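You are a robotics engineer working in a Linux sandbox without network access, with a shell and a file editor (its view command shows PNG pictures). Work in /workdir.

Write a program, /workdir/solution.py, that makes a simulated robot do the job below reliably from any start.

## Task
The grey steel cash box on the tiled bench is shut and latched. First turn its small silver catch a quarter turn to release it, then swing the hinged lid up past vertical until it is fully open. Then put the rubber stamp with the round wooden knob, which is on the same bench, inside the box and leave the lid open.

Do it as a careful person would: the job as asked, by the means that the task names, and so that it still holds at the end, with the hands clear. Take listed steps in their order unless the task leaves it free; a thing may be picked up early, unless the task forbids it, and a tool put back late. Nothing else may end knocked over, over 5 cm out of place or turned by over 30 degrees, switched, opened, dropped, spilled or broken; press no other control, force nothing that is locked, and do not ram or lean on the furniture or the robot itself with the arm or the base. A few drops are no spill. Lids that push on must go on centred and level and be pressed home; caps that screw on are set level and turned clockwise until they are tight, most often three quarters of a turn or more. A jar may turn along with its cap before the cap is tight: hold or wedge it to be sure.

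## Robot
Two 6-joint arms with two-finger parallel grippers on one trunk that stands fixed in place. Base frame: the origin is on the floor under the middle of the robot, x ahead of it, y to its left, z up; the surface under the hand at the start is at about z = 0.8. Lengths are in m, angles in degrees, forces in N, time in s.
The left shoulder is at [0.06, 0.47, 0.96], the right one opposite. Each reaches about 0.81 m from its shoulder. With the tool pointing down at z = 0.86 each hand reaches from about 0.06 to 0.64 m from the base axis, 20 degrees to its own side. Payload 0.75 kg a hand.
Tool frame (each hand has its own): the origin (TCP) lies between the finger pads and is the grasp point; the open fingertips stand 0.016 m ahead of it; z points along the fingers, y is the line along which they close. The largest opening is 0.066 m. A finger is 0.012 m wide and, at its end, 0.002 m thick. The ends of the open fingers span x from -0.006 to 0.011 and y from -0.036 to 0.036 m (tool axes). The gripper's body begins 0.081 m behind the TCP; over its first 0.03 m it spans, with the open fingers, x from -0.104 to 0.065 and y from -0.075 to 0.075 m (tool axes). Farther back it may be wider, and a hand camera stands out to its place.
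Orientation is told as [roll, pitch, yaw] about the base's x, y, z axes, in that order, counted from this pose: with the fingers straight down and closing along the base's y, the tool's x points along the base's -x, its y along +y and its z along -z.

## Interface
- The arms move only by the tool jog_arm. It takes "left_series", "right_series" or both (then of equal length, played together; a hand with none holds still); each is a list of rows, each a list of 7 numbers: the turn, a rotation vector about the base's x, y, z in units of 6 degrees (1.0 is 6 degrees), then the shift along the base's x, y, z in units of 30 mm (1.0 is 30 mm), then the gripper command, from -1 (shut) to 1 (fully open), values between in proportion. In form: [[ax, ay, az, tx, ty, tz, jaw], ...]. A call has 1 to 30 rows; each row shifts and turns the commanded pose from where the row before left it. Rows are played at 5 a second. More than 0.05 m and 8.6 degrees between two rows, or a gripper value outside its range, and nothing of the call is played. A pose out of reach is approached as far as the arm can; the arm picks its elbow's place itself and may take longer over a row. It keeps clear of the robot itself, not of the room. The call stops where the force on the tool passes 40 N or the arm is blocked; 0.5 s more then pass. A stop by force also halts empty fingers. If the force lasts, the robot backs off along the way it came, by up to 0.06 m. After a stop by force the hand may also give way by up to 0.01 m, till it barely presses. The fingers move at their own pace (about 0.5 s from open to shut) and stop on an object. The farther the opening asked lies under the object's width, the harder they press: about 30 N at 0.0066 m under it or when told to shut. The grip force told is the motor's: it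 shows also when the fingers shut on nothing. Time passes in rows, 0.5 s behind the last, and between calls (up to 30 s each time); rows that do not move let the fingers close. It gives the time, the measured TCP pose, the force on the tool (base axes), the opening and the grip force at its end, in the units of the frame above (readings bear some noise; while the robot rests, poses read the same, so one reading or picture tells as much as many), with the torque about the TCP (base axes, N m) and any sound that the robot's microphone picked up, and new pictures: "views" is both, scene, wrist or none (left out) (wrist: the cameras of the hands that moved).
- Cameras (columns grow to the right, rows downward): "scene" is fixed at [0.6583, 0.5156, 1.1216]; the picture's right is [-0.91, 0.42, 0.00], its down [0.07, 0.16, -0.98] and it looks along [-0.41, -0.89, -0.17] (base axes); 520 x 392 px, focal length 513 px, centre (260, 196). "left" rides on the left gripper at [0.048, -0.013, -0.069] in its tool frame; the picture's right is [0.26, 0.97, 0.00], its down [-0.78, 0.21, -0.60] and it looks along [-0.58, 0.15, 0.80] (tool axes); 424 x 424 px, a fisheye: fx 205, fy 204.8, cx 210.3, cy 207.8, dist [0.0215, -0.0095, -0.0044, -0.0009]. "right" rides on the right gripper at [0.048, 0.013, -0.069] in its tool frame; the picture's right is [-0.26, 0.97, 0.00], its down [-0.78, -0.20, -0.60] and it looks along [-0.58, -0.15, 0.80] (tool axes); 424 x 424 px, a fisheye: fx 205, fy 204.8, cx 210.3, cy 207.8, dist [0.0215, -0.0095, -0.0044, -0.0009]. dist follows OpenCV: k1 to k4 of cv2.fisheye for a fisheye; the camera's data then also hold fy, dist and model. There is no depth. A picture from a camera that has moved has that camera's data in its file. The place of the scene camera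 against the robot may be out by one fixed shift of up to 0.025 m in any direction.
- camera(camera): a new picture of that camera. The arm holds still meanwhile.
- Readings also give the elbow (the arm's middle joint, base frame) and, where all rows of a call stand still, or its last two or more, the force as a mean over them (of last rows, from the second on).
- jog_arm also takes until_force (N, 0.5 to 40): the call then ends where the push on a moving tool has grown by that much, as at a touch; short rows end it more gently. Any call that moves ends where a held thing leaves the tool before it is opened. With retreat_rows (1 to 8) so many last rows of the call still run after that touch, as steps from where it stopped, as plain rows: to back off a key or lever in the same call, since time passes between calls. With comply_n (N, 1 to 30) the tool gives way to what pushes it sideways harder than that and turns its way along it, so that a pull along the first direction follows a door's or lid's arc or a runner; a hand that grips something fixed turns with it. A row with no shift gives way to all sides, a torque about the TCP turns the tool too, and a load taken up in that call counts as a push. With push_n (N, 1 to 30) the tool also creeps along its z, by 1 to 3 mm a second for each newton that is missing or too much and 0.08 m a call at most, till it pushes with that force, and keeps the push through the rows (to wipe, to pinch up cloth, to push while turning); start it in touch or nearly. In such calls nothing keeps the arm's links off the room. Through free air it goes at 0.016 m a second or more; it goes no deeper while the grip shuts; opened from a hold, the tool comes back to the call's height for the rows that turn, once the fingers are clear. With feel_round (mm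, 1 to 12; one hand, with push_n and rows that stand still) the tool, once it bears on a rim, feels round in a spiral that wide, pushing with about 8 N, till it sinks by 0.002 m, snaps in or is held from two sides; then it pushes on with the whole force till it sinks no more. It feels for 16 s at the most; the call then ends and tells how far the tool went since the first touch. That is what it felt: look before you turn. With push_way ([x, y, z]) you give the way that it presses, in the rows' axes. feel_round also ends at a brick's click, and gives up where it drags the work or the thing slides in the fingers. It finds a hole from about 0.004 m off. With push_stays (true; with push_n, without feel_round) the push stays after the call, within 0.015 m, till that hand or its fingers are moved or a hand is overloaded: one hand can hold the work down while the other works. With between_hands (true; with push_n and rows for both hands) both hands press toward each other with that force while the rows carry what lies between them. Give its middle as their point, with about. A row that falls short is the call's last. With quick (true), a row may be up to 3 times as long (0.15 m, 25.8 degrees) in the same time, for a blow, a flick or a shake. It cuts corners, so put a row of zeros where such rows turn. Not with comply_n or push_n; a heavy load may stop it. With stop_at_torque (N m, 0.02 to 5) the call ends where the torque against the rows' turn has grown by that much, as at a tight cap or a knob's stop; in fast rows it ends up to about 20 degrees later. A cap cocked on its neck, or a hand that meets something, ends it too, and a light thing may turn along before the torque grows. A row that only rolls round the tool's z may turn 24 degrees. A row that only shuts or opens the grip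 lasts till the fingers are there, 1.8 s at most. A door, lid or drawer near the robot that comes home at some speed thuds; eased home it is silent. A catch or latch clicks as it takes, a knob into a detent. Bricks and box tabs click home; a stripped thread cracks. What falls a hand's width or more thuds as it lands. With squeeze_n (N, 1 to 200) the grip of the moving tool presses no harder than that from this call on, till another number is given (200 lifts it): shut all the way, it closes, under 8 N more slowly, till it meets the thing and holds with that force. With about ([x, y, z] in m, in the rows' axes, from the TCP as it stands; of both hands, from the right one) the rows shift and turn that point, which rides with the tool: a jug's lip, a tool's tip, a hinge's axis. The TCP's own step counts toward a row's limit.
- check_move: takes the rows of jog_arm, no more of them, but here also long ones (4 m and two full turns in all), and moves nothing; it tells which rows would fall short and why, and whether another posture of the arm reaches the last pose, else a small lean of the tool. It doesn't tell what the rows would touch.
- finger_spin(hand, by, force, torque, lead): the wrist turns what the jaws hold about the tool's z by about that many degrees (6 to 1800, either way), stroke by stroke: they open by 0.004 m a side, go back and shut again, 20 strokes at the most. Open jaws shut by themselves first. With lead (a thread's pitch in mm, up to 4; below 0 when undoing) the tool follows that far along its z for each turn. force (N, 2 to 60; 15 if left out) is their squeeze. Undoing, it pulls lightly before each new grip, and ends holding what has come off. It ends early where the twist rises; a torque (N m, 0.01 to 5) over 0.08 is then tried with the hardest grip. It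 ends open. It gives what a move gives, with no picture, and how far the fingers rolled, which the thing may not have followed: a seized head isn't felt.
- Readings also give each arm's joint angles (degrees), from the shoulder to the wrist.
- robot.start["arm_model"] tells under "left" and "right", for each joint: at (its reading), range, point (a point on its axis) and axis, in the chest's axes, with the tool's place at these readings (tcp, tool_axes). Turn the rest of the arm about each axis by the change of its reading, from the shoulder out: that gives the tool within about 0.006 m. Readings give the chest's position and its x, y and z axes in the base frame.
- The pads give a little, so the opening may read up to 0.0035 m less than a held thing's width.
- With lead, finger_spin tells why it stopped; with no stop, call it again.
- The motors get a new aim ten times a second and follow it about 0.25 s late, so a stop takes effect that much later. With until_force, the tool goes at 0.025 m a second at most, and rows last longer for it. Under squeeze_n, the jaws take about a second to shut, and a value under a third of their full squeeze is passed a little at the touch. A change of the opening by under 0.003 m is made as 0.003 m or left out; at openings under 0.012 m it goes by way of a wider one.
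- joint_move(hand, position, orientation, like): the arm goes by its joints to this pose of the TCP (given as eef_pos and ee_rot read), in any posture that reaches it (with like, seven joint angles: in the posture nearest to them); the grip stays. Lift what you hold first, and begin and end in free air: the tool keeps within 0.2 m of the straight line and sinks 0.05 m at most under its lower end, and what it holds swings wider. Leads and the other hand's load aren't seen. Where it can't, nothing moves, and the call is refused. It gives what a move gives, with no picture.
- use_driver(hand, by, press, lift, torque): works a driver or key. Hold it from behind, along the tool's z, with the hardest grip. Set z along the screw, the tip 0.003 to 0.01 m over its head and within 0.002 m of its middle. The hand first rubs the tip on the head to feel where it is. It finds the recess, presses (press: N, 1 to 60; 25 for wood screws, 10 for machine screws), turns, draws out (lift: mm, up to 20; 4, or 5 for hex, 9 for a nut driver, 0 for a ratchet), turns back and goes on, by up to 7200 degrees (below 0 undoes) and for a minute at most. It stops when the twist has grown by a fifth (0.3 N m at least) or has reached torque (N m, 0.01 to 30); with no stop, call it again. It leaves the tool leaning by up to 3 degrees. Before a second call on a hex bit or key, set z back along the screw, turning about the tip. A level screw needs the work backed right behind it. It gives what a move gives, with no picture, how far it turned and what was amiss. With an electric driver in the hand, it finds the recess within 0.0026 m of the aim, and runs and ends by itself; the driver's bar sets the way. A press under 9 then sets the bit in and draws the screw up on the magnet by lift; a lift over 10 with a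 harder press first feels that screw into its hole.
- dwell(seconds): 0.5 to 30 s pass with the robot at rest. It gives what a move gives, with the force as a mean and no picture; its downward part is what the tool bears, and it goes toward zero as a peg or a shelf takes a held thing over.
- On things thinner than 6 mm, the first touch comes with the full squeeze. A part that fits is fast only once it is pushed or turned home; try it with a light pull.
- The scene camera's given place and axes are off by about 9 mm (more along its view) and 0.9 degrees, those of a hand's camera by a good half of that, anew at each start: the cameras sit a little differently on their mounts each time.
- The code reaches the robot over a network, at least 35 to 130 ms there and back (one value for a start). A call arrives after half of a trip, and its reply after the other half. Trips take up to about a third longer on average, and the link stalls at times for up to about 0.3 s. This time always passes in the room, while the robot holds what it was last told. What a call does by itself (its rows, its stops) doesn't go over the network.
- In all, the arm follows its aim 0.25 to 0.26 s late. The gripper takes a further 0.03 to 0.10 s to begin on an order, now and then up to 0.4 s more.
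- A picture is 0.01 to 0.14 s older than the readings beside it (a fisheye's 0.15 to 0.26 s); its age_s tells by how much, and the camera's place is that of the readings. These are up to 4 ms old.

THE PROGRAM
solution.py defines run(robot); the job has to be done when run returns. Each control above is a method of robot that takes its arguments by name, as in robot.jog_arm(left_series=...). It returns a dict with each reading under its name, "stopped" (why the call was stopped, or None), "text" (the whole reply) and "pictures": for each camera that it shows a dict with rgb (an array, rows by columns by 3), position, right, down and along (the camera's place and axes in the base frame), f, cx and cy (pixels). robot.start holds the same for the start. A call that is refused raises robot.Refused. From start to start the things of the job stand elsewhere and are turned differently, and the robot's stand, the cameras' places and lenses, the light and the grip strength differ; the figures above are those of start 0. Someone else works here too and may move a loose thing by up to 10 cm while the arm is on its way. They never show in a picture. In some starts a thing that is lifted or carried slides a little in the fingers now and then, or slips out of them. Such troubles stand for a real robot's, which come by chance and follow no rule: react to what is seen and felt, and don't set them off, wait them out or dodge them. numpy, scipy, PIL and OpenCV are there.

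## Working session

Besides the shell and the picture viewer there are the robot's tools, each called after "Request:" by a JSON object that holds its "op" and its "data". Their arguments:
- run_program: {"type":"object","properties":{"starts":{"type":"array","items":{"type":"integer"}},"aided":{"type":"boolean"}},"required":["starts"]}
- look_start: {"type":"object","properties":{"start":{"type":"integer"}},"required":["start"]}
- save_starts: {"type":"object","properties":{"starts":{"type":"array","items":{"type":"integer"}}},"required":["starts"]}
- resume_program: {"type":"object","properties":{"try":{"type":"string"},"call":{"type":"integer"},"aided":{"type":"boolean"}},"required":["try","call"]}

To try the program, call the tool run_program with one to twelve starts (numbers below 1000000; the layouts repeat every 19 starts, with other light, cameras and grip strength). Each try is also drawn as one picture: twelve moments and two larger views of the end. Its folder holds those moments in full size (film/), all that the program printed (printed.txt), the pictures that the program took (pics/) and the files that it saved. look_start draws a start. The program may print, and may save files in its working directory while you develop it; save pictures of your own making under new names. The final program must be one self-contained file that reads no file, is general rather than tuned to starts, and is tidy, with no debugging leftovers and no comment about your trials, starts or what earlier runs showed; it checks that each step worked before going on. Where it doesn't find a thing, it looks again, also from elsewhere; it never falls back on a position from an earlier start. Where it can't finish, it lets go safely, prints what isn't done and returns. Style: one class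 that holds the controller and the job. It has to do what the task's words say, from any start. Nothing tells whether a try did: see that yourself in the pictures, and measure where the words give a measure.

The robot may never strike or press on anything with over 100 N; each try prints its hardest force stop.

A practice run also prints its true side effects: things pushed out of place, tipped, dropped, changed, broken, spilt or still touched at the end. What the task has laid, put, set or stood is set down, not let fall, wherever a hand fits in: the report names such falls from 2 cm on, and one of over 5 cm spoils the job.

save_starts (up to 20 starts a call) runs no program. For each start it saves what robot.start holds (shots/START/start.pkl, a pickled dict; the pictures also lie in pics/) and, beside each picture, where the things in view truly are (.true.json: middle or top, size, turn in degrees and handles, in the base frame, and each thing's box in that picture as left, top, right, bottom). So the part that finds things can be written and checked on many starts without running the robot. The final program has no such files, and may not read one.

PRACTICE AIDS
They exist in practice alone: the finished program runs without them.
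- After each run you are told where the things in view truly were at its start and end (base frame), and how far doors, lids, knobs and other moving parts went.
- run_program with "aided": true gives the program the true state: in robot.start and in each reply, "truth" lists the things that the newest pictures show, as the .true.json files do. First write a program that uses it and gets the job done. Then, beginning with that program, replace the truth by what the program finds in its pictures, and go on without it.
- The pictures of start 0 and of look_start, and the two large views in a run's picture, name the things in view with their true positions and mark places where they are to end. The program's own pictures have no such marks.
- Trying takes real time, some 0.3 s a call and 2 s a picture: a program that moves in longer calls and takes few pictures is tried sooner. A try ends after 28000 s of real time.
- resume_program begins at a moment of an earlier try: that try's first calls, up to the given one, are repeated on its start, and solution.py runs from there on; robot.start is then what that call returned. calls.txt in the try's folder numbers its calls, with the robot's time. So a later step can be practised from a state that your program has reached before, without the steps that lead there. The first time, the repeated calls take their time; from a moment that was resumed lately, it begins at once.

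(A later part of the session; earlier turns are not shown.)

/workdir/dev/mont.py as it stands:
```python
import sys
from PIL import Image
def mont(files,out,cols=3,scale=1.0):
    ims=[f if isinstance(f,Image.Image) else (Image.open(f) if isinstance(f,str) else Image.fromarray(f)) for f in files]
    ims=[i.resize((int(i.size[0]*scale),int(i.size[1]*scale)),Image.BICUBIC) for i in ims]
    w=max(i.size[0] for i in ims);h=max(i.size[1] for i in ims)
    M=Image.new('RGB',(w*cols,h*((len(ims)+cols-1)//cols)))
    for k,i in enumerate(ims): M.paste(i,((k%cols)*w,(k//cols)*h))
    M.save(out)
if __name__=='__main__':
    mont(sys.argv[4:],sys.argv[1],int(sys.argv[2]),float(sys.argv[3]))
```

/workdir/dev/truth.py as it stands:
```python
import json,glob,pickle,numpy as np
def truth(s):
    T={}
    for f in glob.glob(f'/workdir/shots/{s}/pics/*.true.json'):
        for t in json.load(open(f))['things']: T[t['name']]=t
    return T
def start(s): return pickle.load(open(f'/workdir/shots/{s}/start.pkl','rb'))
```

```bash
cd /workdir && cat src/b_see.py
```

```text
class CashBoxJob:
    """The controller of both arms and the job that they do."""

    def __init__(self, robot):
        self.robot = robot
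        self.now = robot.start
        self.gap = {hand: min(self.now[hand + "_finger_gap"], MAX_GAP) for hand in SIDE}
        self.lag = {hand: np.zeros(6) for hand in SIDE}
        self.mount = {hand: (np.zeros(6), np.diag(MOUNT_SPREAD ** 2)) for hand in SIDE}
        self.last_posture = {hand: self.joints(hand) for hand in SIDE}
        # The estimate: the box's x, y and yaw, then each tool's true shift and turn from its readings.
        self.state = np.zeros(15)
        self.cov = np.diag(np.concatenate([[1, 1, 1], POSE_SPREAD, POSE_SPREAD]) ** 2)
        self.box_known = False
        self.lid = self.catch = 0
        self.stamp = self.held = None
        self.placed = False
        self.random = np.random.default_rng(0)

    # ---------------------------------------------------------------- where things are

    def reading(self, hand):
        """The TCP and the tool's axes as the motors tell them."""
        axes = Rotation.from_euler("xyz", self.now[hand + "_ee_rot"], degrees=True).as_matrix()
        return np.array(self.now[hand + "_eef_pos"]), axes @ np.diag([-1.0, 1.0, -1.0])

    def joints(self, hand):
        return inverse(hand, *self.reading(hand))

    def corrected(self, hand, tcp, axes):
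        error = self.state[SLOT[hand]]
        return tcp + error[:3], turn(error[3:]) @ axes

    def pose(self, hand):
        """The TCP and the tool's axes as they truly are, by the estimate."""
        return self.corrected(hand, *self.reading(hand))

    def joints_for(self, hand, tcp, axes):
        error = self.state[SLOT[hand]]
        return inverse(hand, tcp - error[:3], turn(-error[3:]) @ axes)

    def box_frame(self, place=None):
        x, y, yaw = self.state[:3] if place is None else place
        return np.array([x, y, BENCH]), rz(np.degrees(yaw))

    def on_box(self, point):
        origin, axes = self.box_frame()
        return origin + axes @ point

    # ---------------------------------------------------------------- cameras

    def mounting(self, hand, error=None):
        """The camera's place and axes in the tool frame."""
        error, side = self.mount[hand][0] if error is None else error, SIDE[hand]
        axes = tool_axes(unit(np.array([-0.577, 0.153 * side, 0.8022])), np.array([-0.775, 0.205 * side, -0.597]))
        return np.array([0.048, -0.013 * side, -0.07]) + error[:3], turn(error[3:]) @ axes

    def camera(self, view, error=None):
        """The camera's place and axes in the base frame."""
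        error = self.state[SLOT[view.hand]] if error is None else error
        tool = turn(error[3:]) @ view.axes
        return view.tcp + error[:3] + tool @ view.mount[0], tool @ view.mount[1]

    def pixels_of(self, view, points):
        eye, axes = self.camera(view)
        return project(view.lens, (points - eye) @ axes)

    def ground_of(self, view, height):
        """Where each pixel's ray meets the level so high above the bench."""
        eye, axes = self.camera(view)
        rays = view.rays @ axes.T
        return eye + rays * ((BENCH + height - eye[2]) / np.minimum(rays[..., 2:], -1e-3))

    def calibrate(self, view):
        """Refine the camera's mounting from the edges of the fingers in its picture."""
        points, directions = [], []
        for corner, depths in ((3, np.linspace(0.002, 0.03, 12)), (0, np.linspace(0.003, 0.05, 12))):
            line = np.array([finger_section(view.gap, depth)[corner] for depth in depths])
            points += list(line)
            directions += [unit(line[-1] - line[0])] * len(line)
        points += [[x, view.gap / 2, TIPS[2]] for x in np.linspace(0.001, 0.0045, 4)]
        directions += [X] * 4
        points, directions = (np.concatenate([a, np.multiply(a, [1, -1, 1])]) for a in (points, directions))

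        def place(error):
            eye, axes = self.mounting(view.hand, error)
            return (points - eye) @ axes, directions @ axes

        free = np.zeros(view.colour.shape[:2], np.float32)
        mean, cov = self.mount[view.hand]
        starts = [mean] + list(self.random.multivariate_normal(mean, cov, 6))
        fits = [fit_edges(view, free, place, x, mean, cov, (24, 14, 8, 4, 3, 3), 0.8) for x in starts]
        support = [edge_support(view, free, *place(fit.x))[0] for fit in fits]
        if max(support) > 0.7 * len(points):
            fit = fits[int(np.argmax(support))]
            self.mount[view.hand] = fit.x, np.linalg.inv(np.linalg.inv(cov) + fit.info)

    def read_picture(self, hand, calibrate=False):
        """Prepare the hand's newest picture: even out the light, mask the fingers, mark what is wooden."""
        picture = self.now["pictures"][hand]
        lens = SimpleNamespace(focus=np.array([picture["f"], picture["fy"]]), bend=[*picture["dist"][::-1], 1],
                               centre=np.array([picture["cx"], picture["cy"]]))
        rgb = cv2.GaussianBlur(picture["rgb"].astype(np.float32), (0, 0), 0.7)
        tcp, axes = self.reading(hand)
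        view = SimpleNamespace(hand=hand, tcp=tcp, axes=axes, lens=lens, rays=pixel_rays(lens, rgb.shape),
                               gap=self.now[hand + "_finger_gap"], mount=self.mounting(hand))
        self.age_estimate(hand)

        in_lens = view.rays[..., 2] > cos(57.5)
        ground = self.ground_of(view, 0)[..., :2]
        on_bench = in_lens & (ground > WORK_LOW - [0, 0.1]).all(2) & (ground < WORK_HIGH + 0.1).all(2)
        colours = rgb[on_bench if on_bench.sum() > 3000 else in_lens]
        brightness = colours.min(1)
        low, high = np.percentile(brightness, [80, 94])
        view.colour = rgb / np.median(colours[(brightness >= low) & (brightness <= high)], 0).clip(40)

        if calibrate:
            self.calibrate(view)
            view.mount = self.mounting(hand)
        hidden = (~in_lens).astype(np.uint8)
        hidden[[0, -1]] = hidden[:, [0, -1]] = 1
        depths = np.linspace(0, 0.09, 19)
        for side, near, far in [(side, *pair) for side in (1, -1) for pair in zip(depths, depths[1:])]:
            piece = np.concatenate([finger_section(view.gap, near), finger_section(view.gap, far)])
            piece[[2, 3, 6, 7], 0] += 0.003 * (near > 0.04)
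            fill_hull(hidden, project(lens, (piece * [1, side, 1] - view.mount[0]) @ view.mount[1]))
        view.hidden = grow(hidden, 3)

        red, green, blue = np.moveaxis(cv2.GaussianBlur(view.colour, (0, 0), 0.8), 2, 0)
        warmth = (red - blue) / (red + green + blue + 0.15)
        view.wood = (warmth > 0.115) & (green > blue) & (green > 0.4 * red) & ~view.hidden
        view.hidden_from_box = (view.hidden | grow(view.wood, 3)).astype(np.float32)
        return view

    def age_estimate(self, hand):
        """The tool's error changes with the arm's posture: forget it as far as the arm has moved."""
        posture = self.joints(hand)
        change = np.linalg.norm(wrap(posture - self.last_posture[hand]) * [1, 1, 1, 1, 1, 0.25]) + 4
        self.last_posture[hand] = posture
        keep, spread = np.ones(15), np.zeros(15)
        keep[SLOT[hand]], spread[SLOT[hand]] = np.exp(-0.5 * (change / 90) ** 2), POSE_SPREAD
        self.state = self.state * keep
        self.cov = self.cov * np.outer(keep, keep) + np.diag(spread ** 2 * (1 - keep ** 2))

    # ---------------------------------------------------------------- seeing the box

    def box_edges(self, view, x, parts, names):
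        """A function that puts the visible edges of the named parts into the camera's frame."""
        spacing = {"body": 0.006, "lid": 0.008, "tab": 0.0045, "tongue": 0.0031, "wing": 0.0031}
        origin, axes = self.box_frame(x[:3])
        eye = (self.camera(view, x[3:])[0] - origin) @ axes
        points, directions = map(np.concatenate, zip(*[edge_samples(parts[n], spacing[n], eye) for n in names]))
        seen = in_sight(points, eye, parts.values())
        tab_middle, tab_axes, tab_half = parts["tab"]
        from_seam = (points - tab_middle) @ tab_axes + tab_half * X
        seen &= (abs(from_seam) > [1e-4, TAB_Y, 0.0021]).any(1)
        if "lid" in parts:
            seen &= abs(from_seam[:, 0] + 2 * BOX_X) > 1e-4
        points, directions = points[seen], directions[seen]

        def place(at):
            (origin, axes), (eye, camera) = self.box_frame(at[:3]), self.camera(view, at[3:])
            return (points @ axes.T + origin - eye) @ camera, directions @ axes.T @ camera

        return place

    def support(self, view, x, names, lid=None, catch=None):
        """The share of the named parts' visible edges that the picture bears out, and their number."""
        parts = box_blocks(self.lid if lid is None else lid, self.catch if catch is None else catch)
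        hits, count = edge_support(view, view.hidden_from_box, *self.box_edges(view, x, parts, names)(x))
        return hits / (count + 4), count

    def box_guesses(self, view):
        """Places (x, y, yaw) where something grey fills the box's footprint and has edges round its top."""
        cell = 0.004
        xs, ys = (np.arange(low - 0.12, high + 0.12, cell) for low, high in zip(WORK_LOW, WORK_HIGH))
        grid = np.dstack(np.meshgrid(xs, ys, [BENCH], indexing="ij"))
        foot, top = self.pixels_of(view, grid + Z * 0.004), self.pixels_of(view, grid + Z * RIM)
        brightness = view.colour.mean(2)
        grey = np.clip((0.88 - brightness) / 0.08, 0, 2) * (np.ptp(view.colour, axis=2) < 0.3 * brightness + 0.04) - 1
        grey[view.hidden_from_box > 0] = 0
        filled = np.minimum(sample(grey, foot), sample(grey, top))
        filled[grid[..., 0] < WORK_LOW[0]] = -1
        slopes = np.dstack(np.gradient(sample(brightness, top)))
        slopes[grow(sample(view.hidden_from_box, top, 1), 1)] = 0
        span = np.arange(-36, 37) * cell
        offsets = np.dstack(np.meshgrid(span, span, [0], indexing="ij"))

        def mean_over(image, region):
            kernel = (region / region.sum()).astype(np.float32)
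            return cv2.filter2D(image.astype(np.float32), -1, kernel, borderType=cv2.BORDER_CONSTANT)

        yaws, scores = np.arange(0, 180, 5), []
        for yaw in yaws:
            beyond = abs(offsets @ rz(yaw))[..., :2] - [BOX_X, BOX_Y]
            across = abs(slopes @ rz(yaw)[:2, :2])
            score = mean_over(filled, beyond.max(2) < 0) - 0.3 * mean_over(filled, abs(beyond.max(2) - 0.012) < 0.012)
            for axis in (0, 1):
                edges = np.clip((across[..., axis] - 2 * across[..., 1 - axis]) / 0.04, 0, 1)
                side = (abs(beyond[..., axis]) < cell) & (beyond[..., 1 - axis] < 0)
                score += 0.7 * mean_over(cv2.dilate(edges, np.ones((3, 3))), side)
            scores.append(score)
        scores = np.array(scores)
        tops = (scores == maximum_filter(scores, (5, 7, 7), mode=("wrap", "nearest", "nearest"))) & (scores > 0.6)
        best = sorted(np.argwhere(tops), key=lambda index: -scores[tuple(index)])[:8]
        return [[xs[i], ys[j], np.radians(yaws[k])] for k, i, j in best]

    def fit_box(self, view, start, reaches):
        """Fit the box to a picture from a first guess, which binds its place only loosely."""
        names = ["body", "tab"] + ["lid"] * bool(self.lid)
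        slot, parts = SLOT[view.hand], box_blocks(self.lid, self.catch)
        mean, cov = np.concatenate([start[:3], self.state[slot]]), np.diag([0.03 ** 2] * 2 + [0.3 ** 2] * 7)
        cov[3:, 3:] = self.cov[slot, slot]
        fit = SimpleNamespace(x=np.array(start, float))
        for stage in (reaches, (3, 3)):
            place = self.box_edges(view, fit.x, parts, names)
            fit = fit_edges(view, view.hidden_from_box, place, fit.x, mean, cov, stage, 2.0)
        fit.share, fit.count = self.support(view, fit.x, names)
        fit.score = fit.share - 0.004 * (fit.x - mean) @ np.linalg.solve(cov, fit.x - mean)
        if not self.plausible(view, fit):
            fit.score = 0
        return fit

    def plausible(self, view, fit):
        """Whether a fit is near the box's last place or, at first sight, on the bench, well in view and grey."""
        if self.box_known:
            shift = fit.x[:3] - self.state[:3]
            return fit.count > 25 and np.linalg.norm(shift[:2]) < 0.16 and np.cos(shift[2]) > 0.7
        (origin, axes), (eye, camera) = self.box_frame(fit.x[:3]), self.camera(view, fit.x[3:])
        top = np.dstack(np.meshgrid(*np.linspace(-0.85, 0.85, 12) * [[BOX_X], [BOX_Y]], [LID_TOP]))
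        brightness = sample(view.colour.mean(2), project(view.lens, (origin + top @ axes.T - eye) @ camera))
        return fit.count > 100 and origin[0] > WORK_LOW[0] + 0.05 and 0.3 < np.median(brightness) < 0.92

    def front_evidence(self, view, x):
        """How well tab and catch show at the side taken for the front."""
        return self.support(view, x, ["tab"])[0] + self.support(view, x, ["tongue", "wing"])[0]

    def search_box(self, view):
        """The best fit of the box: near its last place, else anywhere in the picture; None if there is no guess."""
        slot, fits = SLOT[view.hand], []
        error = self.state[slot]

        def best():
            return max(fits, key=lambda fit: fit.score, default=None)

        def scatter(x, count):
            spread = np.concatenate([[0.012, 0.012, 0.04], np.sqrt(self.cov.diagonal()[slot]) / 2])
            return [self.fit_box(view, start, (12, 8, 5)) for start in self.random.normal(x, spread, (count, 9))]

        if self.box_known:
            last = np.concatenate([self.state[:3], error])
            fits += [self.fit_box(view, last, reaches) for reaches in ((5,), (12, 8, 5))] + scatter(last, 6)
        if not fits or best().score < 0.84:
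            for guess, half_turn in product(self.box_guesses(view), (0, np.pi)):
                if not self.box_known or np.cos(guess[2] + half_turn - self.state[2]) > 0.6:
                    fits.append(self.fit_box(view, np.concatenate([guess + half_turn * Z, error]), (14, 10, 7, 4)))
            for rank in (0, 1, 2, 0, 0)[:len(fits)]:
                fits += scatter(sorted(fits, key=lambda fit: -fit.score)[rank].x, 6)
        if self.box_known or not fits:
            return best()
        both = [best(), self.fit_box(view, best().x + np.pi * np.eye(9)[2], (5,))]
        evidence = [self.front_evidence(view, fit.x) for fit in both]
        return both[int(np.argmax(evidence))] if abs(evidence[0] - evidence[1]) > 0.25 else None

    def see_box(self, view):
        """Find the box in a picture and update the estimate; tells whether it was found."""
        return self.adopt(view, self.search_box(view))

    def adopt(self, view, fit):
        """Update the estimate by a fit of the box, if it is a good one."""
        if fit is None or fit.score < (0.65 if self.box_known else 0.7):
            return False
        used = np.r_[0:3, SLOT[view.hand]]
        fit.x[2] = self.state[2] + np.radians(wrap(np.degrees(fit.x[2] - self.state[2])))
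        if not self.box_known or not self.fuse(fit, used, 25):
            self.state[:3] = fit.x[:3]
            self.loosen_box(0.1, 60)
            self.fuse(fit, used, np.inf)
        self.box_known = True
        return True

    def fuse(self, fit, used, limit):
        """Merge a fit into the estimate, unless the two disagree by more than the limit."""
        prior = np.linalg.inv(self.cov)
        info, pull, off = prior.copy(), np.zeros(15), fit.x - self.state[used]
        info[np.ix_(used, used)] += fit.info
        pull[used] = fit.pull + fit.info @ off
        step = np.linalg.solve(info, pull)
        rest = step[used] - off
        if step @ prior @ step + rest @ fit.info @ rest - 2 * fit.pull @ rest > limit:
            return False
        self.state, self.cov = self.state + step, np.linalg.inv(info)
        self.cov = (self.cov + self.cov.T) / 2
        return True

    def loosen_box(self, shift, angle):
        self.cov[:3, :3] += np.diag([shift, shift, np.radians(angle)]) ** 2

    def measure(self, view, x, part, angles):
        """The angle of the lid or the catch that fits the picture best, or None where none fits."""
        names, shares = ["lid", "tab"] if part == "lid" else ["tongue", "wing"], []
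        for angle in angles:
            place = self.box_edges(view, x, box_blocks(**{"lid": self.lid, "catch": self.catch, part: angle}), names)

            def shifted(shift):
                return place(x + np.pad(shift, (3, 3)))

            fit = fit_edges(view, view.hidden_from_box, shifted, np.zeros(3), np.zeros(3),
                            np.eye(3) * 0.0012 ** 2, (4, 3), 1.0)
            hits, count = edge_support(view, view.hidden_from_box, *shifted(fit.x))
            shares.append(hits / max(count + 4, 30))
        shares = gaussian_filter1d(shares, 1.0)
        return angles[int(np.argmax(shares))] if max(shares) > (0.6 if part == "lid" else 0.5) else None

    def see_catch(self, view):
        """Find the box and measure how far its catch is turned; tells whether that worked."""
        fit = self.search_box(view)
        angle = self.measure(view, fit.x, "catch", range(-9, 103, 3)) if self.adopt(view, fit) else None
        if angle is not None:
            self.catch = np.clip(angle, 0, CATCH_OPEN)
        return angle is not None

    def see_lid(self, view):
        """Find the box and measure how far its lid is open; tells whether the picture showed that clearly."""
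        before, self.lid = self.lid, LID_OPEN
        fit = self.search_box(view)
        self.lid = self.measure(view, fit.x, "lid", range(70, 110, 2)) or 0
        fit = self.search_box(view)
        if (self.lid or self.support(view, fit.x, ["tab"])[0] > 0.5) and self.adopt(view, fit):
            return True
        self.lid = before
        return False

    def lid_follows(self, view):
        """Whether the picture shows the lid a little way off the rim, and not the whole box tipped up."""
        x, shares = self.state[np.r_[0:3, SLOT[view.hand]]], []
        for angle in range(4, LID_AJAR + 5):
            self.lid = angle
            shares += [self.fit_box(view, x, reaches).share for reaches in ((6, 4), (12, 8, 5))]
        self.lid = 0
        return max(shares) > 0.56

    def lid_is_missing(self, view):
        """Whether the open lid's edges ought to show in the picture and do not."""
        share, count = self.support(view, self.state[np.r_[0:3, SLOT[view.hand]]], ["lid"])
        return count >= 10 and share < 0.15

    # ---------------------------------------------------------------- seeing the stamp

    def wood_before_goods(self, view):
        """The wooden pixels without the goods at the bench's far side, which are as brown as the stamp."""
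        ahead = self.ground_of(view, 0)[..., 0]
        patches = cv2.connectedComponents(view.wood.astype(np.uint8))[1]
        endless = patches[view.wood & (grow(view.hidden, 2) | (ahead > CARTON + 0.2))]
        return view.wood & ~(np.isin(patches, endless) & (ahead > CARTON - 0.005))

    def stamp_score(self, view, origin, axes):
        """How well the stamp's outline at this pose and the wood about it cover each other, from 0 to 1."""
        hulls = [self.pixels_of(view, origin + hull @ axes.T) for hull in STAMP_HULLS]
        every = np.concatenate(hulls)
        margin = 0.4 * np.ptp(every, axis=0).max()
        low, high = (every.min(0) - margin).clip(0).astype(int), (every.max(0) + margin).clip(0).astype(int)
        window = np.s_[low[1]:high[1], low[0]:high[0]]
        sure = view.stamp_wood[window]
        if not sure.any():
            return 0
        outline = np.zeros(sure.shape, np.uint8)
        for hull in hulls:
            fill_hull(outline, hull - low)
        inside = outline > 0
        area, shown, filled, surely_filled, outside = map(np.count_nonzero, (
            inside, inside & ~view.hidden[window], inside & view.wood[window], inside & sure, sure & ~inside))
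        return min(filled, 3 * surely_filled) / (max(shown, 0.7 * area, 40) + outside)

    def fit_stamp(self, view, origin, axes, spread):
        """The score and the pose of the best fit near a pose; spread is the likely shift and turn from it."""
        middle = origin + axes @ STAMP_MIDDLE
        steps = np.diag([1.0, 1, 0, 10, 10, 40])
        steps[2, :3] = 1.5 * unit(middle - self.camera(view)[0])

        def pose(x):
            turned = turn(x[3:]) @ axes
            return middle + x[:3] - turned @ STAMP_MIDDLE, turned

        def merit(x):
            return self.stamp_score(view, *pose(x)) - 0.02 * ((x / spread) ** 2).sum()

        best, size = np.zeros(6), 0.008
        score = merit(best)
        while size > 0.0004:
            before = score
            for step in np.concatenate([steps, -steps]):
                value = merit(best + size * step)
                if value > score:
                    score, best = value, best + size * step
            if score < before + 0.001:
                size /= 2
        return score, *pose(best)

    def stamp_guesses(self, view):
        """Ways of resting and places of the stamp's middle: as last seen, and for each patch of wood on the bench."""
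        if self.stamp is not None:
            yield self.stamp.rest, (self.stamp.origin + self.stamp.axes @ STAMP_MIDDLE)[:2]
        eye, camera = self.camera(view)
        _, _, stats, centres = cv2.connectedComponentsWithStats(grow(view.stamp_wood, 1).astype(np.uint8))
        for area, (column, row) in zip(stats[1:, cv2.CC_STAT_AREA], centres[1:].astype(int)):
            ray = camera @ view.rays[row, column]
            for rest, height in enumerate(REST_HEIGHTS):
                distance = (BENCH + height - eye[2]) / min(ray[2], -1e-3)
                place = (eye + distance * ray)[:2]
                on_bench = (place > WORK_LOW - 0.03).all() and (place < WORK_HIGH).all()
                if on_bench and 0.0005 < area * (distance / view.lens.focus[0]) ** 2 < 0.008:
                    yield rest, place

    def see_stamp(self, view):
        """Find the stamp on the bench or in the box, standing or lying; tells whether it was found."""
        view.stamp_wood = self.wood_before_goods(view)
        likely, found = UPRIGHT if self.stamp is None else self.stamp.rest, []
        for rest, place in self.stamp_guesses(view):
            turned = [rz(yaw) @ STAMP_RESTS[rest] for yaw in range(0, 360, 20)]
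            poses = [(np.append(place, BENCH + REST_HEIGHTS[rest]) - axes @ STAMP_MIDDLE, axes) for axes in turned]
            start = max(poses, key=lambda pose: self.stamp_score(view, *pose))
            score, origin, axes = self.fit_stamp(view, *start, RESTING_SPREAD)
            found.append(SimpleNamespace(score=score - 0.04 * (rest != likely), origin=origin, axes=axes, rest=rest))
        best = max(found, key=lambda stamp: stamp.score, default=None)
        if best is None or best.score < 0.62:
            return False
        self.stamp = best
        return True

    def see_held_stamp(self, view):
        """Measure how the stamp sits in the fingers, since it may slide there."""
        tcp, axes = self.pose(view.hand)
        view.stamp_wood = view.wood
        score, origin, turned = self.fit_stamp(view, tcp + axes @ self.held[0], axes @ self.held[1], HELD_SPREAD)
        if score > 0.7:
            self.held = (origin - tcp) @ axes, axes.T @ turned
```

```bash
cd /workdir && cat dev/harness.py; cat dev/tv.py; ls runs/025_start34 runs/025_start34/pics | head -100
```

```text
# ---- dev harness
import pickle, time, traceback
OUT = open('out.txt', 'w'); LOG = []
def say(*a): print(*a, file=OUT, flush=True)
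def r1(v, k=1): return np.round(np.asarray(v, float) * k, 1).tolist()
class Proxy:
    def __init__(s, robot):
        s.robot = robot; s.start = robot.start; s.Refused = robot.Refused; s.T = {}; LOG.append(dict(robot.start)); s.note(robot.start); s.job = None
    def note(s, r):
        for t in r.get('truth') or []: s.T[t['name']] = t
    def short(s):
        T = s.T; b = T.get('cash box', {}); st = T.get('rubber stamp', {})
        return 'c/l', [T[n]['now'] for n in ('cash box catch', 'cash box lid') if n in T], b.get('centre'), b.get('yaw'), b.get('tilt'), 'st', st.get('centre'), st.get('tilt')
    def jog_arm(s, **k):
        r = s.robot.jog_arm(**k); s.note(r); h = 'left' if 'left_series' in k else 'right'
        ex = [l for l in r['text'].split('\n') if not l.startswith(('left_', 'right_', 'time_s', 'chest', 'left joints', 'right joints'))]
        say('   ', r['time_s'], h[0], len(k[h + '_series']), k.get('push_n') or '', r1(r[h + '_eef_pos'], 1000), 'F', r[h + '_contact_force'], r[h + '_ft_torque'][2], 'gap', r[h + '_finger_gap'], r[h + '_grip_force'], *s.short(), r['stopped'] or '', [e[:90] for e in ex if not e.startswith(('stopped', 'stops so', 'pictures', 'left:', 'right:'))] or '')
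        if r.get('pictures'): r = dict(r); r['hand'] = h; r['T'] = dict(s.T); r['n'] = len(LOG); LOG.append(r)
        return r
def true_box(T):
    a = np.array(T['cash box lid']['pivot']); k = np.array(T['cash box catch']['pivot'])
    yaw = bearing(k - a) - bearing([0.1599, 0.064]); B = rz(yaw)
    return (a - B @ [-0.0767, 0, 0] + k - B @ [0.0832, 0.064, 0])[:2] / 2, yaw
class DevJob(CashBoxJob):
    def snap(s):
        return dict(state=s.state.copy(), cov=s.cov.copy(), box_known=s.box_known, lid=s.lid, catch=s.catch, stamp=s.stamp, held=s.held, mount=dict(s.mount), last_posture=dict(s.last_posture))
    def read_picture(s, hand, calibrate=False):
        if 'n' in s.now: s.now['snap'] = s.snap()
        return super().read_picture(hand, calibrate)
    def adopt(s, view, fit):
        t = time.process_time(); ok = super().adopt(view, fit); T = s.robot.T; f = fit; e = ()
        if ok and 'cash box lid' in T and 'cash box catch' in T:
            o, yaw = true_box(T); e = 'err', r1(s.state[:2] - o, 1000), r1(wrap(np.degrees(s.state[2]) - yaw))
        x = s.state[SLOT[view.hand]]; s.now.setdefault('asked', []).append(('box', s.lid, ok))
        say('  #', s.now.get('n'), 'see_box', ok, 'lid', s.lid, f and [round(float(f.score), 2), round(float(f.share), 2), int(f.count)], r1(s.state[:2], 1000), round(np.degrees(s.state[2])), *e, 'arm', r1(x[:3], 1000), r1(np.degrees(x[3:])), round(time.process_time() - t, 1))
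        return ok
    def see_stamp(s, view):
        ok = super().see_stamp(view); T = s.robot.T; e = (); s.now.setdefault('asked', []).append(('stamp', ok))
        if ok:
            c = s.stamp.origin + s.stamp.axes @ [0, 0, 0.039]; e = r1(c, 1000), s.stamp.rest, round(s.stamp.score, 2)
            if 'rubber stamp' in T: e += 'err', r1(c - T['rubber stamp']['centre'], 1000)
        say('  #', s.now.get('n'), 'see_stamp', ok, *e); return ok
    def lid_follows(s, view):
        s.shares = []; ok = super().lid_follows(view); s.now.setdefault('asked', []).append(('ajar', ok)); say('  #', s.now.get('n'), 'lid_follows', ok, round(max(s.shares), 2), 4 + int(np.argmax(s.shares)) // 2, 'true', s.robot.T.get('cash box lid', {}).get('now')); return ok
    def fit_box(s, *a):
        f = super().fit_box(*a); getattr(s, 'shares', []).append(f.share); return f
    def fit_stamp(s, *a):
        r = super().fit_stamp(*a); s.last_score = r[0]; return r
    def see_held_stamp(s, view):
        super().see_held_stamp(view); say('  #', s.now.get('n'), 'held', round(s.last_score, 2), r1(s.held[0] + s.held[1] @ KNOB, 1000), 'tilt', r1(np.degrees(np.arccos((s.pose(view.hand)[1] @ s.held[1])[2, 2]))))
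    def measure(s, view, x, part, angles):
        a = super().measure(view, x, part, angles); say('  #', s.now.get('n'), 'measure', part, a, 'true', s.robot.T.get('cash box ' + part, {}).get('now')); return a
    def settle(s, hand, tcp, axes, *a, **k):
        off = super().settle(hand, tcp, axes, *a, **k); say('   settle', r1(s.pose(hand)[0] - tcp, 1000), r1(np.degrees(turn_between(axes, s.pose(hand)[1])))); return off
def traced(name):
    def f(s, *a, **k):
        say(name, *[x for x in a if isinstance(x, (str, int, float))]); t = time.process_time(); r = getattr(CashBoxJob, name)(s, *a, **k)
        if name.startswith('plan_'):
            p = r[0] if isinstance(r, tuple) else r
            say(' ->', p and {k: (np.round(v, 2).tolist() if isinstance(v, np.ndarray) and v.ndim == 1 else v) for k, v in vars(p).items() if k not in ('scenes', 'axes', 'held')}, round(time.process_time() - t, 1))
        return r
    return f
for n in ('plan_catch', 'plan_lid', 'plan_pick', 'turn_catch', 'open_lid', 'pick_stamp', 'carry_stamp', 'set_down', 'find_box', 'find_stamp', 'check_lid', 'let_go'):
    if hasattr(CashBoxJob, n): setattr(DevJob, n, traced(n))
def run(robot):
    try: DevJob(Proxy(robot)).run()
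    except Exception as e: say(traceback.format_exc()); print('EXC', repr(e))
    finally: pickle.dump(LOG, open('log.pkl', 'wb'))
import sys,glob,pickle,time,types; sys.path.insert(0,'/workdir/dev')
import numpy as np, cv2
from mont import mont
from base import boxframe,things
from truth import truth,start
src=''.join(open(f).read() for f in sorted(glob.glob('/workdir/src/[a-y]_*.py')))
S=types.ModuleType('S'); exec(compile(src,'/workdir/solution.py','exec'),S.__dict__)
def job(r): return S.CashBoxJob(types.SimpleNamespace(start=r))
def overlay(J,v,scale=1.5,box=True,rgb=None):
    im=cv2.resize((np.clip(v.colour*200,0,255)).astype(np.uint8),None,fx=scale,fy=scale,interpolation=cv2.INTER_CUBIC)
    def pts(uv,c):
        for u in (uv+.5)*scale-.5: cv2.circle(im,tuple(np.round(u*16).astype(int).clip(-1e5,1e5).astype(int).tolist()),12,c,-1,cv2.LINE_AA,4)
    if box and J.box_known:
        x=J.state[np.r_[0:3,S.SLOT[v.hand]]]; parts=S.box_blocks(J.lid,J.catch)
        pts(S.project(v.lens,J.box_edges(v,x,parts,[n for n in parts if n!='bracket'])(x)[0]),(255,0,0))
    if J.stamp is not None:
        for hl in S.STAMP_HULLS: cv2.polylines(im,[cv2.convexHull(((J.pixels_of(v,J.stamp.origin+hl@J.stamp.axes.T)+.5)*scale).astype(np.int32))],True,(0,0,255),1)
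    m=cv2.resize(v.hidden_from_box.astype(np.uint8),im.shape[1::-1],interpolation=cv2.INTER_NEAREST); cv2.drawContours(im,cv2.findContours(m,cv2.RETR_LIST,cv2.CHAIN_APPROX_NONE)[0],-1,(0,255,0),1)
    return im
_L={}
def log(d):
    d=glob.glob(f'/workdir/runs/{d}')[0]
    if d not in _L:
        _L.clear(); _L[d]=pickle.load(open(d+'/log.pkl','rb'))
    return _L[d]
def at(d,n):
    L=log(d); r=L[n]; J=job(L[0]); J.now=r
    for k,v in r['snap'].items(): setattr(J,k,v.copy() if hasattr(v,'copy') else v)
    if J.stamp is not None and not hasattr(J.stamp,'rest'): J.stamp.rest=0 if J.stamp.upright else 1
    J.random=np.random.default_rng(n); return J,J.read_picture(r['hand']),r['T']
def truefit(J,v,T):
    o,B,yaw=boxframe(T); J.lid=T['cash box lid']['now']; J.catch=T['cash box catch']['now']
    if abs(J.lid)<1: J.lid=0
    e=J.state[S.SLOT[v.hand]]; sl=S.SLOT[v.hand]
    xs=[np.r_[o[:2],np.radians(yaw),e]]+[np.r_[o[:2],np.radians(yaw),e]+np.r_[0,0,0,J.random.normal(0,S.POSE_SPREAD)*.7] for _ in range(5)]
    if J.box_known and np.linalg.norm(J.state[:2]-o[:2])<0.025: xs.append(J.state[np.r_[0:3,sl]])
    return max([J.fit_box(v,x,r) for x in xs for r in ((14,10,7,4),(5,))],key=lambda f:f.score)
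def show(J,v,x,names=None,scale=2.0,crop=None,plain=False):
    im=cv2.resize((np.clip(v.colour*200,0,255)).astype(np.uint8),None,fx=scale,fy=scale,interpolation=cv2.INTER_CUBIC)
    parts=S.box_blocks(J.lid,J.catch); names=names or [n for n in parts if n!='bracket']
    P,D=J.box_edges(v,x,parts,names)(x); uv=S.project(v.lens,P); m=S.match_edges(v,v.hidden_from_box,P,D,3); hit=m.weight*np.exp(-(m.miss/1.5)**4)
    if not plain:
        for u,h,sn in zip((uv+.5)*scale-.5,hit,m.seen): cv2.circle(im,tuple(np.round(u*16).clip(-1e5,1e5).astype(int).tolist()),14,(0,0,255) if not sn else (0,255,0) if h>.5 else (255,0,0),-1,cv2.LINE_AA,4)
    if crop:
        c=((np.median(uv,0)+.5)*scale).astype(int); im=cv2.getRectSubPix(im,(crop,crop),tuple(map(float,c)))
    return im
runs/025_start34:
calls.txt
film
film.png
log.pkl
out.txt
pics
printed.txt
solution.py

runs/025_start34/pics:
000_left.json
000_left.png
000_right.json
000_right.png
000_scene.json
000_scene.png
002_left.json
002_left.png
004_right.json
004_right.png
010_right.json
010_right.png
014_left.json
014_left.png
022_right.json
022_right.png
026_right.json
026_right.png
029_right.json
029_right.png
032_right.json
032_right.png
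047_right.json
047_right.png
057_left.json
057_left.png
061_left.json
061_left.png
063_left.json
063_left.png
065_left.json
065_left.png
069_left.json
069_left.png
071_left.json
071_left.png
075_left.json
075_left.png
084_left.json
084_left.png
087_left.json
087_left.png
092_right.json
092_right.png
098_right.json
098_right.png
100_right.json
100_right.png
105_right.json
105_right.png
108_right.json
108_right.png
110_right.json
110_right.png
113_right.json
113_right.png
119_right.json
119_right.png
127_right.json
127_right.png
130_right.json
130_right.png
131_right.json
131_right.png
144_left.json
144_left.png
```

```bash
cd /workdir && sed -n '/^check_lid/,$p' runs/025_start34/out.txt | cut -c1-260
```

```text
check_lid
    131.5 l 18  [294.9, 66.6, 1137.9] F [9.1, -12.5, 7.1] 0.03 gap 0.0499 0.0 c/l [90.0, 100.0] [0.361, -0.064, 0.834] 114.0 0 st [0.33, -0.235, 0.839] 0  
    132.9 l 4  [295.1, 62.7, 1124.4] F [10.6, -14.2, 8.2] -0.08 gap 0.0499 0.1 c/l [90.0, 100.0] [0.361, -0.064, 0.834] 114.0 0 st [0.33, -0.235, 0.839] 0  
    133.8 l 1  [295.0, 62.8, 1124.3] F [9.6, -12.5, 8.0] -0.05 gap 0.0499 0.1 c/l [90.0, 100.0] [0.361, -0.064, 0.834] 114.0 0 st [0.33, -0.235, 0.839] 0  
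  # 17 measure lid 102 true 100.0
  # 17 see_box True lid 102 [0.92, 0.92, 179] [366.7, -71.9] 113 err [3.6, -2.2] -1.1 arm [1.0, 0.0, 3.4] [-1.5, 1.3, 1.1] 0.0
  # 17 see_stamp False
find_stamp left
    138.5 l 18  [292.5, -121.0, 1022.2] F [-8.2, 22.0, -5.9] -0.01 gap 0.0499 0.0 c/l [90.0, 100.0] [0.361, -0.064, 0.834] 114.0 0 st [0.33, -0.235, 0.839] 0  
    139.3 l 1  [292.5, -121.2, 1022.4] F [-7.4, 20.4, -4.6] -0.01 gap 0.0499 0.1 c/l [90.0, 100.0] [0.361, -0.064, 0.834] 114.0 0 st [0.33, -0.235, 0.839] 0  
  # 18 see_stamp False
    146.2 l 30  [343.6, 316.1, 1098.9] F [8.7, -6.2, 6.6] 0.0 gap 0.0499 0.1 c/l [90.0, 100.0] [0.361, -0.064, 0.834] 114.0 0 st [0.33, -0.235, 0.839] 0  
    148.2 l 7  [301.1, 380.9, 1077.1] F [8.9, -5.0, 5.7] -0.03 gap 0.0499 0.0 c/l [90.0, 100.0] [0.361, -0.064, 0.834] 114.0 0 st [0.33, -0.235, 0.839] 0  
    151.1 r 11  [299.5, -311.5, 1058.2] F [-7.5, -6.8, -6.6] 0.02 gap 0.0517 0.2 c/l [90.0, 100.0] [0.361, -0.064, 0.834] 114.0 0 st [0.33, -0.235, 0.839] 0  
    152.0 r 1  [299.6, -311.2, 1058.3] F [-6.6, -7.0, -5.6] 0.02 gap 0.0517 0.1 c/l [90.0, 100.0] [0.361, -0.064, 0.834] 114.0 0 st [0.33, -0.235, 0.839] 0  
  # 19 see_stamp True [330.5, -248.1, 837.6] 0 0.88 err [0.5, -13.1, -1.4]
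plan_pick
 -> {'hand': 'right', 'kind': ('right', 30, -1, True)} 1.3
pick_stamp
    159.6 r 27  [336.1, -294.0, 936.6] F [-2.6, -0.3, 5.2] 0.15 gap 0.0517 0.1 c/l [90.0, 100.0] [0.361, -0.064, 0.834] 114.0 0 st [0.33, -0.235, 0.839] 0  
    160.8 r 3  [341.0, -294.1, 940.7] F [15.1, 4.4, -1.2] 0.18 gap 0.0517 0.1 c/l [90.0, 100.0] [0.361, -0.064, 0.834] 114.0 0 st [0.33, -0.235, 0.839] 0  
    162.0 r 2  [336.5, -294.1, 932.4] F [1.8, -0.3, 4.1] -0.19 gap 0.0517 0.0 c/l [90.0, 100.0] [0.361, -0.064, 0.834] 114.0 0 st [0.33, -0.235, 0.839] 0  
    163.0 r 2  [338.9, -293.8, 935.4] F [1.3, -1.3, -8.5] 0.03 gap 0.0517 0.0 c/l [90.0, 100.0] [0.361, -0.064, 0.834] 114.0 0 st [0.33, -0.235, 0.839] 0  
   settle [0.1, -0.2, -0.4] [-0.1, 0.2, 0.5]
    163.9 r 1  [339.2, -293.7, 935.8] F [1.3, -0.2, -8.2] 0.0 gap 0.0517 0.1 c/l [90.0, 100.0] [0.361, -0.064, 0.834] 114.0 0 st [0.33, -0.235, 0.839] 0  
  # 20 see_stamp True [318.8, -240.4, 836.1] 0 0.94 err [-11.2, -5.4, -2.9]
    165.1 r 2  [339.6, -293.7, 936.1] F [2.5, -0.9, -7.8] 0.06 gap 0.0517 0.0 c/l [90.0, 100.0] [0.361, -0.064, 0.834] 114.0 0 st [0.33, -0.235, 0.839] 0  
   settle [0.4, 0.0, 0.3] [0.0, -0.2, 0.0]
    165.9 r 1  [339.9, -293.6, 936.4] F [2.4, -0.3, -8.1] 0.06 gap 0.0517 0.2 c/l [90.0, 100.0] [0.361, -0.064, 0.834] 114.0 0 st [0.33, -0.235, 0.839] 0  
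  # 21 see_stamp True [319.6, -241.1, 837.6] 0 0.94 err [-10.4, -6.1, -1.4]
plan_pick
 -> {'hand': 'right', 'kind': ('right', 40, -1, True)} 1.3
pick_stamp
    169.7 r 8  [346.0, -292.7, 922.2] F [-13.8, -0.5, -0.7] -0.12 gap 0.0517 0.0 c/l [90.0, 100.0] [0.361, -0.064, 0.834] 114.0 0 st [0.33, -0.235, 0.839] 0  
    170.7 r 2  [348.3, -294.1, 930.3] F [-0.2, -0.2, -10.4] -0.2 gap 0.0517 0.1 c/l [90.0, 100.0] [0.361, -0.064, 0.834] 114.0 0 st [0.33, -0.235, 0.839] 0  
    171.8 r 2  [349.0, -293.2, 928.0] F [2.7, 1.5, 6.9] 0.11 gap 0.0517 0.0 c/l [90.0, 100.0] [0.361, -0.064, 0.834] 114.0 0 st [0.33, -0.235, 0.839] 0  
   settle [1.6, 0.5, 1.1] [0.4, -0.9, 0.2]
    172.6 r 1  [348.8, -293.2, 927.7] F [2.0, 1.4, 5.9] 0.13 gap 0.0517 0.0 c/l [90.0, 100.0] [0.361, -0.064, 0.834] 114.0 0 st [0.33, -0.235, 0.839] 0  
  # 22 see_stamp True [316.2, -240.5, 835.5] 0 0.93 err [-13.8, -5.5, -3.5]
    173.8 r 2  [345.8, -293.4, 929.1] F [16.3, 1.6, -2.6] 0.21 gap 0.0517 0.1 c/l [90.0, 100.0] [0.361, -0.064, 0.834] 114.0 0 st [0.33, -0.235, 0.839] 0  
    174.9 r 2  [343.5, -292.1, 925.7] F [1.6, -0.5, 5.3] 0.04 gap 0.0517 0.1 c/l [90.0, 100.0] [0.361, -0.064, 0.834] 114.0 0 st [0.33, -0.235, 0.839] 0  
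   settle [-0.7, 0.9, 0.8] [0.1, 0.0, 0.0]
    175.7 r 1  [343.2, -291.9, 925.5] F [2.0, -2.3, 6.0] 0.18 gap 0.0517 0.1 c/l [90.0, 100.0] [0.361, -0.064, 0.834] 114.0 0 st [0.33, -0.235, 0.839] 0  
  # 23 see_stamp True [316.1, -240.5, 834.8] 0 0.93 err [-13.9, -5.5, -4.2]
    177.1 r 3  [336.1, -278.1, 903.0] F [3.4, -1.3, 7.3] 0.23 gap 0.0517 0.1 c/l [90.0, 100.0] [0.361, -0.064, 0.834] 114.0 0 st [0.33, -0.235, 0.839] 0  
   settle [-0.8, 0.5, -2.0] [-0.2, -0.0, -0.1]
    178.0 r 1  [335.9, -277.9, 902.7] F [2.1, -1.2, 6.6] 0.23 gap 0.0517 0.1 c/l [90.0, 100.0] [0.361, -0.064, 0.834] 114.0 0 st [0.33, -0.235, 0.839] 0  
  # 24 see_stamp True [317.8, -238.9, 836.2] 0 0.95 err [-12.2, -3.9, -2.8]
    179.4 r 3  [332.1, -265.9, 890.4] F [2.5, -1.5, 7.0] 0.22 gap 0.0517 0.0 c/l [90.0, 100.0] [0.361, -0.064, 0.834] 114.0 0 st [0.33, -0.235, 0.839] 0  
   settle [-0.6, -0.4, -0.6] [-0.2, -0.0, -0.0]
    180.2 r 1  [331.9, -265.9, 890.2] F [3.0, -1.1, 6.4] 0.2 gap 0.0517 0.0 c/l [90.0, 100.0] [0.361, -0.064, 0.834] 114.0 0 st [0.33, -0.235, 0.839] 0  
  # 25 see_stamp True [318.4, -238.4, 836.9] 0 0.96 err [-11.6, -3.4, -2.1]
    181.9 r 4  [318.5, -239.9, 857.8] F [2.2, -0.1, 6.7] 0.21 gap 0.0517 0.0 c/l [90.0, 100.0] [0.361, -0.064, 0.834] 114.0 0 st [0.33, -0.235, 0.839] 0  
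    182.9 r 2  [318.0, -240.1, 856.7] F [-11.8, -5.1, 1.9] -0.29 gap 0.0517 0.1 c/l [90.0, 100.0] [0.361, -0.064, 0.834] 114.0 0 st [0.33, -0.235, 0.839] 0  
    183.9 r 2  [321.4, -239.8, 856.8] F [-12.8, -5.5, 2.3] -0.26 gap 0.0517 0.0 c/l [90.0, 100.0] [0.361, -0.064, 0.834] 114.0 0 st [0.33, -0.235, 0.839] 0  
   settle [1.1, -0.8, -0.4] [-0.4, 0.1, 0.3]
    185.6 r 4  [321.6, -239.6, 856.8] F [-5.1, -3.3, 3.7] 0.1 gap 0.0294 32.9 c/l [90.0, 100.0] [0.361, -0.064, 0.834] 114.0 0 st [0.329, -0.236, 0.839] 1  
    187.2 r 5  [321.4, -239.0, 908.6] F [-1.6, 1.2, -11.3] -0.24 gap 0.0294 32.7 c/l [90.0, 100.0] [0.361, -0.064, 0.834] 114.0 0 st [0.328, -0.234, 0.893] 2  
    188.1 r 1  [321.7, -239.0, 908.9] F [-0.6, 1.8, -10.7] -0.22 gap 0.0294 32.9 c/l [90.0, 100.0] [0.361, -0.064, 0.834] 114.0 0 st [0.328, -0.234, 0.893] 2  
  # 26 held 0.93 [3.0, -0.1, 3.0] tilt 2.1
carry_stamp right
    195.6 r 30  [507.2, -283.0, 1138.2] F [0.9, -0.3, -7.0] -0.05 gap 0.0299 33.3 c/l [90.0, 100.0] [0.361, -0.064, 0.834] 114.0 0 st [0.508, -0.286, 1.114] 8  
    202.2 r 30  [363.3, 44.6, 984.5] F [1.6, 2.7, 6.3] -0.36 gap 0.0289 33.8 c/l [90.0, 100.0] [0.361, -0.064, 0.834] 114.0 0 st [0.388, 0.044, 0.977] 84  
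    205.1 r 11  [351.1, -97.9, 950.7] F [6.0, 15.2, -4.2] 0.27 gap 0.0289 33.2 c/l [90.0, 100.0] [0.361, -0.064, 0.834] 114.0 0 st [0.371, -0.107, 0.936] 73  
    206.2 r 2  [348.6, -100.8, 959.2] F [8.2, 17.7, -2.0] -0.15 gap 0.0289 33.1 c/l [90.0, 100.0] [0.361, -0.064, 0.834] 114.0 0 st [0.368, -0.11, 0.945] 73  
    207.2 r 2  [347.2, -98.7, 957.7] F [2.3, 5.3, 4.5] -0.28 gap 0.0289 32.7 c/l [90.0, 100.0] [0.361, -0.064, 0.834] 114.0 0 st [0.367, -0.108, 0.943] 74  
   settle [-0.2, -1.0, 0.4] [-0.3, -0.3, 0.4]
    208.1 r 1  [347.1, -98.7, 957.4] F [1.5, 3.9, 5.1] -0.26 gap 0.0289 33.2 c/l [90.0, 100.0] [0.361, -0.064, 0.834] 114.0 0 st [0.367, -0.108, 0.943] 74  
  # 27 held 0.54 [3.0, -0.1, 3.0] tilt 1.6
  # 27 see_box True lid 102 [0.79, 0.81, 57] [367.2, -64.2] 114 err [4.1, 5.5] -0.0 arm [1.0, -5.0, -3.5] [2.8, 4.3, -2.3] 0.0
    210.4 r 2  [346.2, -87.9, 959.8] F [-4.8, -16.4, -2.2] 0.2 gap 0.0289 32.9 c/l [90.0, 100.0] [0.361, -0.064, 0.834] 114.0 0 st [0.367, -0.097, 0.946] 76  
    211.5 r 2  [346.3, -82.9, 962.6] F [-0.4, -2.2, -7.1] -0.32 gap 0.0289 32.6 c/l [90.0, 100.0] [0.361, -0.064, 0.834] 114.0 0 st [0.367, -0.092, 0.949] 77  
   settle [0.0, 2.7, 0.8] [0.2, -0.3, 0.5]
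    212.3 r 1  [346.4, -82.6, 963.0] F [-0.2, -1.2, -6.5] -0.24 gap 0.0289 32.7 c/l [90.0, 100.0] [0.361, -0.064, 0.834] 114.0 0 st [0.367, -0.092, 0.949] 77  
  # 28 held 0.54 [3.0, -0.1, 3.0] tilt 0.4
  # 28 see_box True lid 102 [0.81, 0.82, 57] [367.3, -63.5] 114 err [4.2, 6.1] 0.4 arm [1.4, -5.3, -4.5] [3.2, 4.2, -1.9] 0.0
    214.5 r 1  [346.7, -82.1, 963.9] F [-0.4, -0.3, -4.8] -0.28 gap 0.0289 33.2 c/l [90.0, 100.0] [0.361, -0.064, 0.834] 114.0 0 st [0.367, -0.091, 0.95] 77  
set_down right
    216.6 r 7  [344.4, -84.7, 889.6] F [-1.2, 4.0, 6.4] -0.28 gap 0.0289 32.9 c/l [90.0, 100.0] [0.361, -0.064, 0.834] 114.0 0 st [0.365, -0.096, 0.876] 76  
    217.7 r 2  [347.4, -86.1, 892.6] F [-1.0, -3.8, -8.0] 0.32 gap 0.0289 32.4 c/l [90.0, 100.0] [0.361, -0.064, 0.834] 114.0 0 st [0.368, -0.098, 0.879] 76  
   settle [1.3, -1.4, -0.2] [-0.5, -0.1, -0.6]
    219.1 r 4  [345.1, -85.6, 862.8] F [1.4, 4.3, 5.5] -0.22 gap 0.0289 32.8 c/l [90.0, 100.0] [0.361, -0.064, 0.834] 114.0 0 st [0.366, -0.098, 0.85] 77  
   settle [-1.0, -0.9, -3.0] [-0.0, 0.2, 0.5]
    220.7 r 4  [344.3, -86.2, 860.9] F [-1.6, -5.4, 3.4] 0.2 gap 0.0517 0.1 c/l [90.0, 100.0] [0.361, -0.064, 0.834] 114.0 0 st [0.369, -0.095, 0.818] 89  
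    222.8 r 7  [305.9, -82.4, 912.4] F [0.9, -1.5, -10.4] 0.3 gap 0.0517 0.0 c/l [90.0, 100.0] [0.361, -0.064, 0.834] 114.0 0 st [0.369, -0.095, 0.818] 89  
   settle [0.8, 0.5, 6.2] [0.1, -0.6, -0.4]
check_lid
    229.8 r 30  [347.2, -152.2, 1083.6] F [6.3, 10.5, 1.9] -0.07 gap 0.0517 0.1 c/l [90.0, 100.0] [0.361, -0.064, 0.834] 114.0 0 st [0.369, -0.095, 0.818] 89  
    235.4 r 25  [305.2, -378.6, 1065.3] F [8.6, 4.6, 2.1] 0.04 gap 0.0517 0.0 c/l [90.0, 100.0] [0.361, -0.064, 0.834] 114.0 0 st [0.369, -0.095, 0.818] 89  
    236.9 r 4  [307.8, -380.3, 1060.8] F [9.8, 6.0, 7.7] -0.03 gap 0.0517 0.1 c/l [90.0, 100.0] [0.361, -0.064, 0.834] 114.0 0 st [0.369, -0.095, 0.818] 89  
    241.9 l 22  [308.0, 68.3, 1107.8] F [-7.5, 13.1, -8.0] 0.06 gap 0.0499 0.2 c/l [90.0, 100.0] [0.361, -0.064, 0.834] 114.0 0 st [0.369, -0.095, 0.818] 89  
    242.7 l 1  [308.0, 68.1, 1108.1] F [-6.2, 11.7, -7.7] 0.07 gap 0.0499 0.0 c/l [90.0, 100.0] [0.361, -0.064, 0.834] 114.0 0 st [0.369, -0.095, 0.818] 89  
  # 30 measure lid 100 true 100.0
  # 30 see_box True lid 100 [0.91, 0.91, 184] [367.0, -64.3] 114 err [3.9, 5.4] 0.5 arm [-0.4, 4.6, 5.0] [-1.2, 1.5, 2.6] 0.0
  # 30 see_stamp True [376.7, -92.3, 815.4] 1 0.85 err [7.7, 2.7, -2.6]
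let_go
    248.3 l 22  [302.9, 380.1, 1075.1] F [8.2, -3.0, 6.4] -0.04 gap 0.0499 0.0 c/l [90.0, 100.0] [0.361, -0.064, 0.834] 114.0 0 st [0.369, -0.095, 0.818] 89  
```

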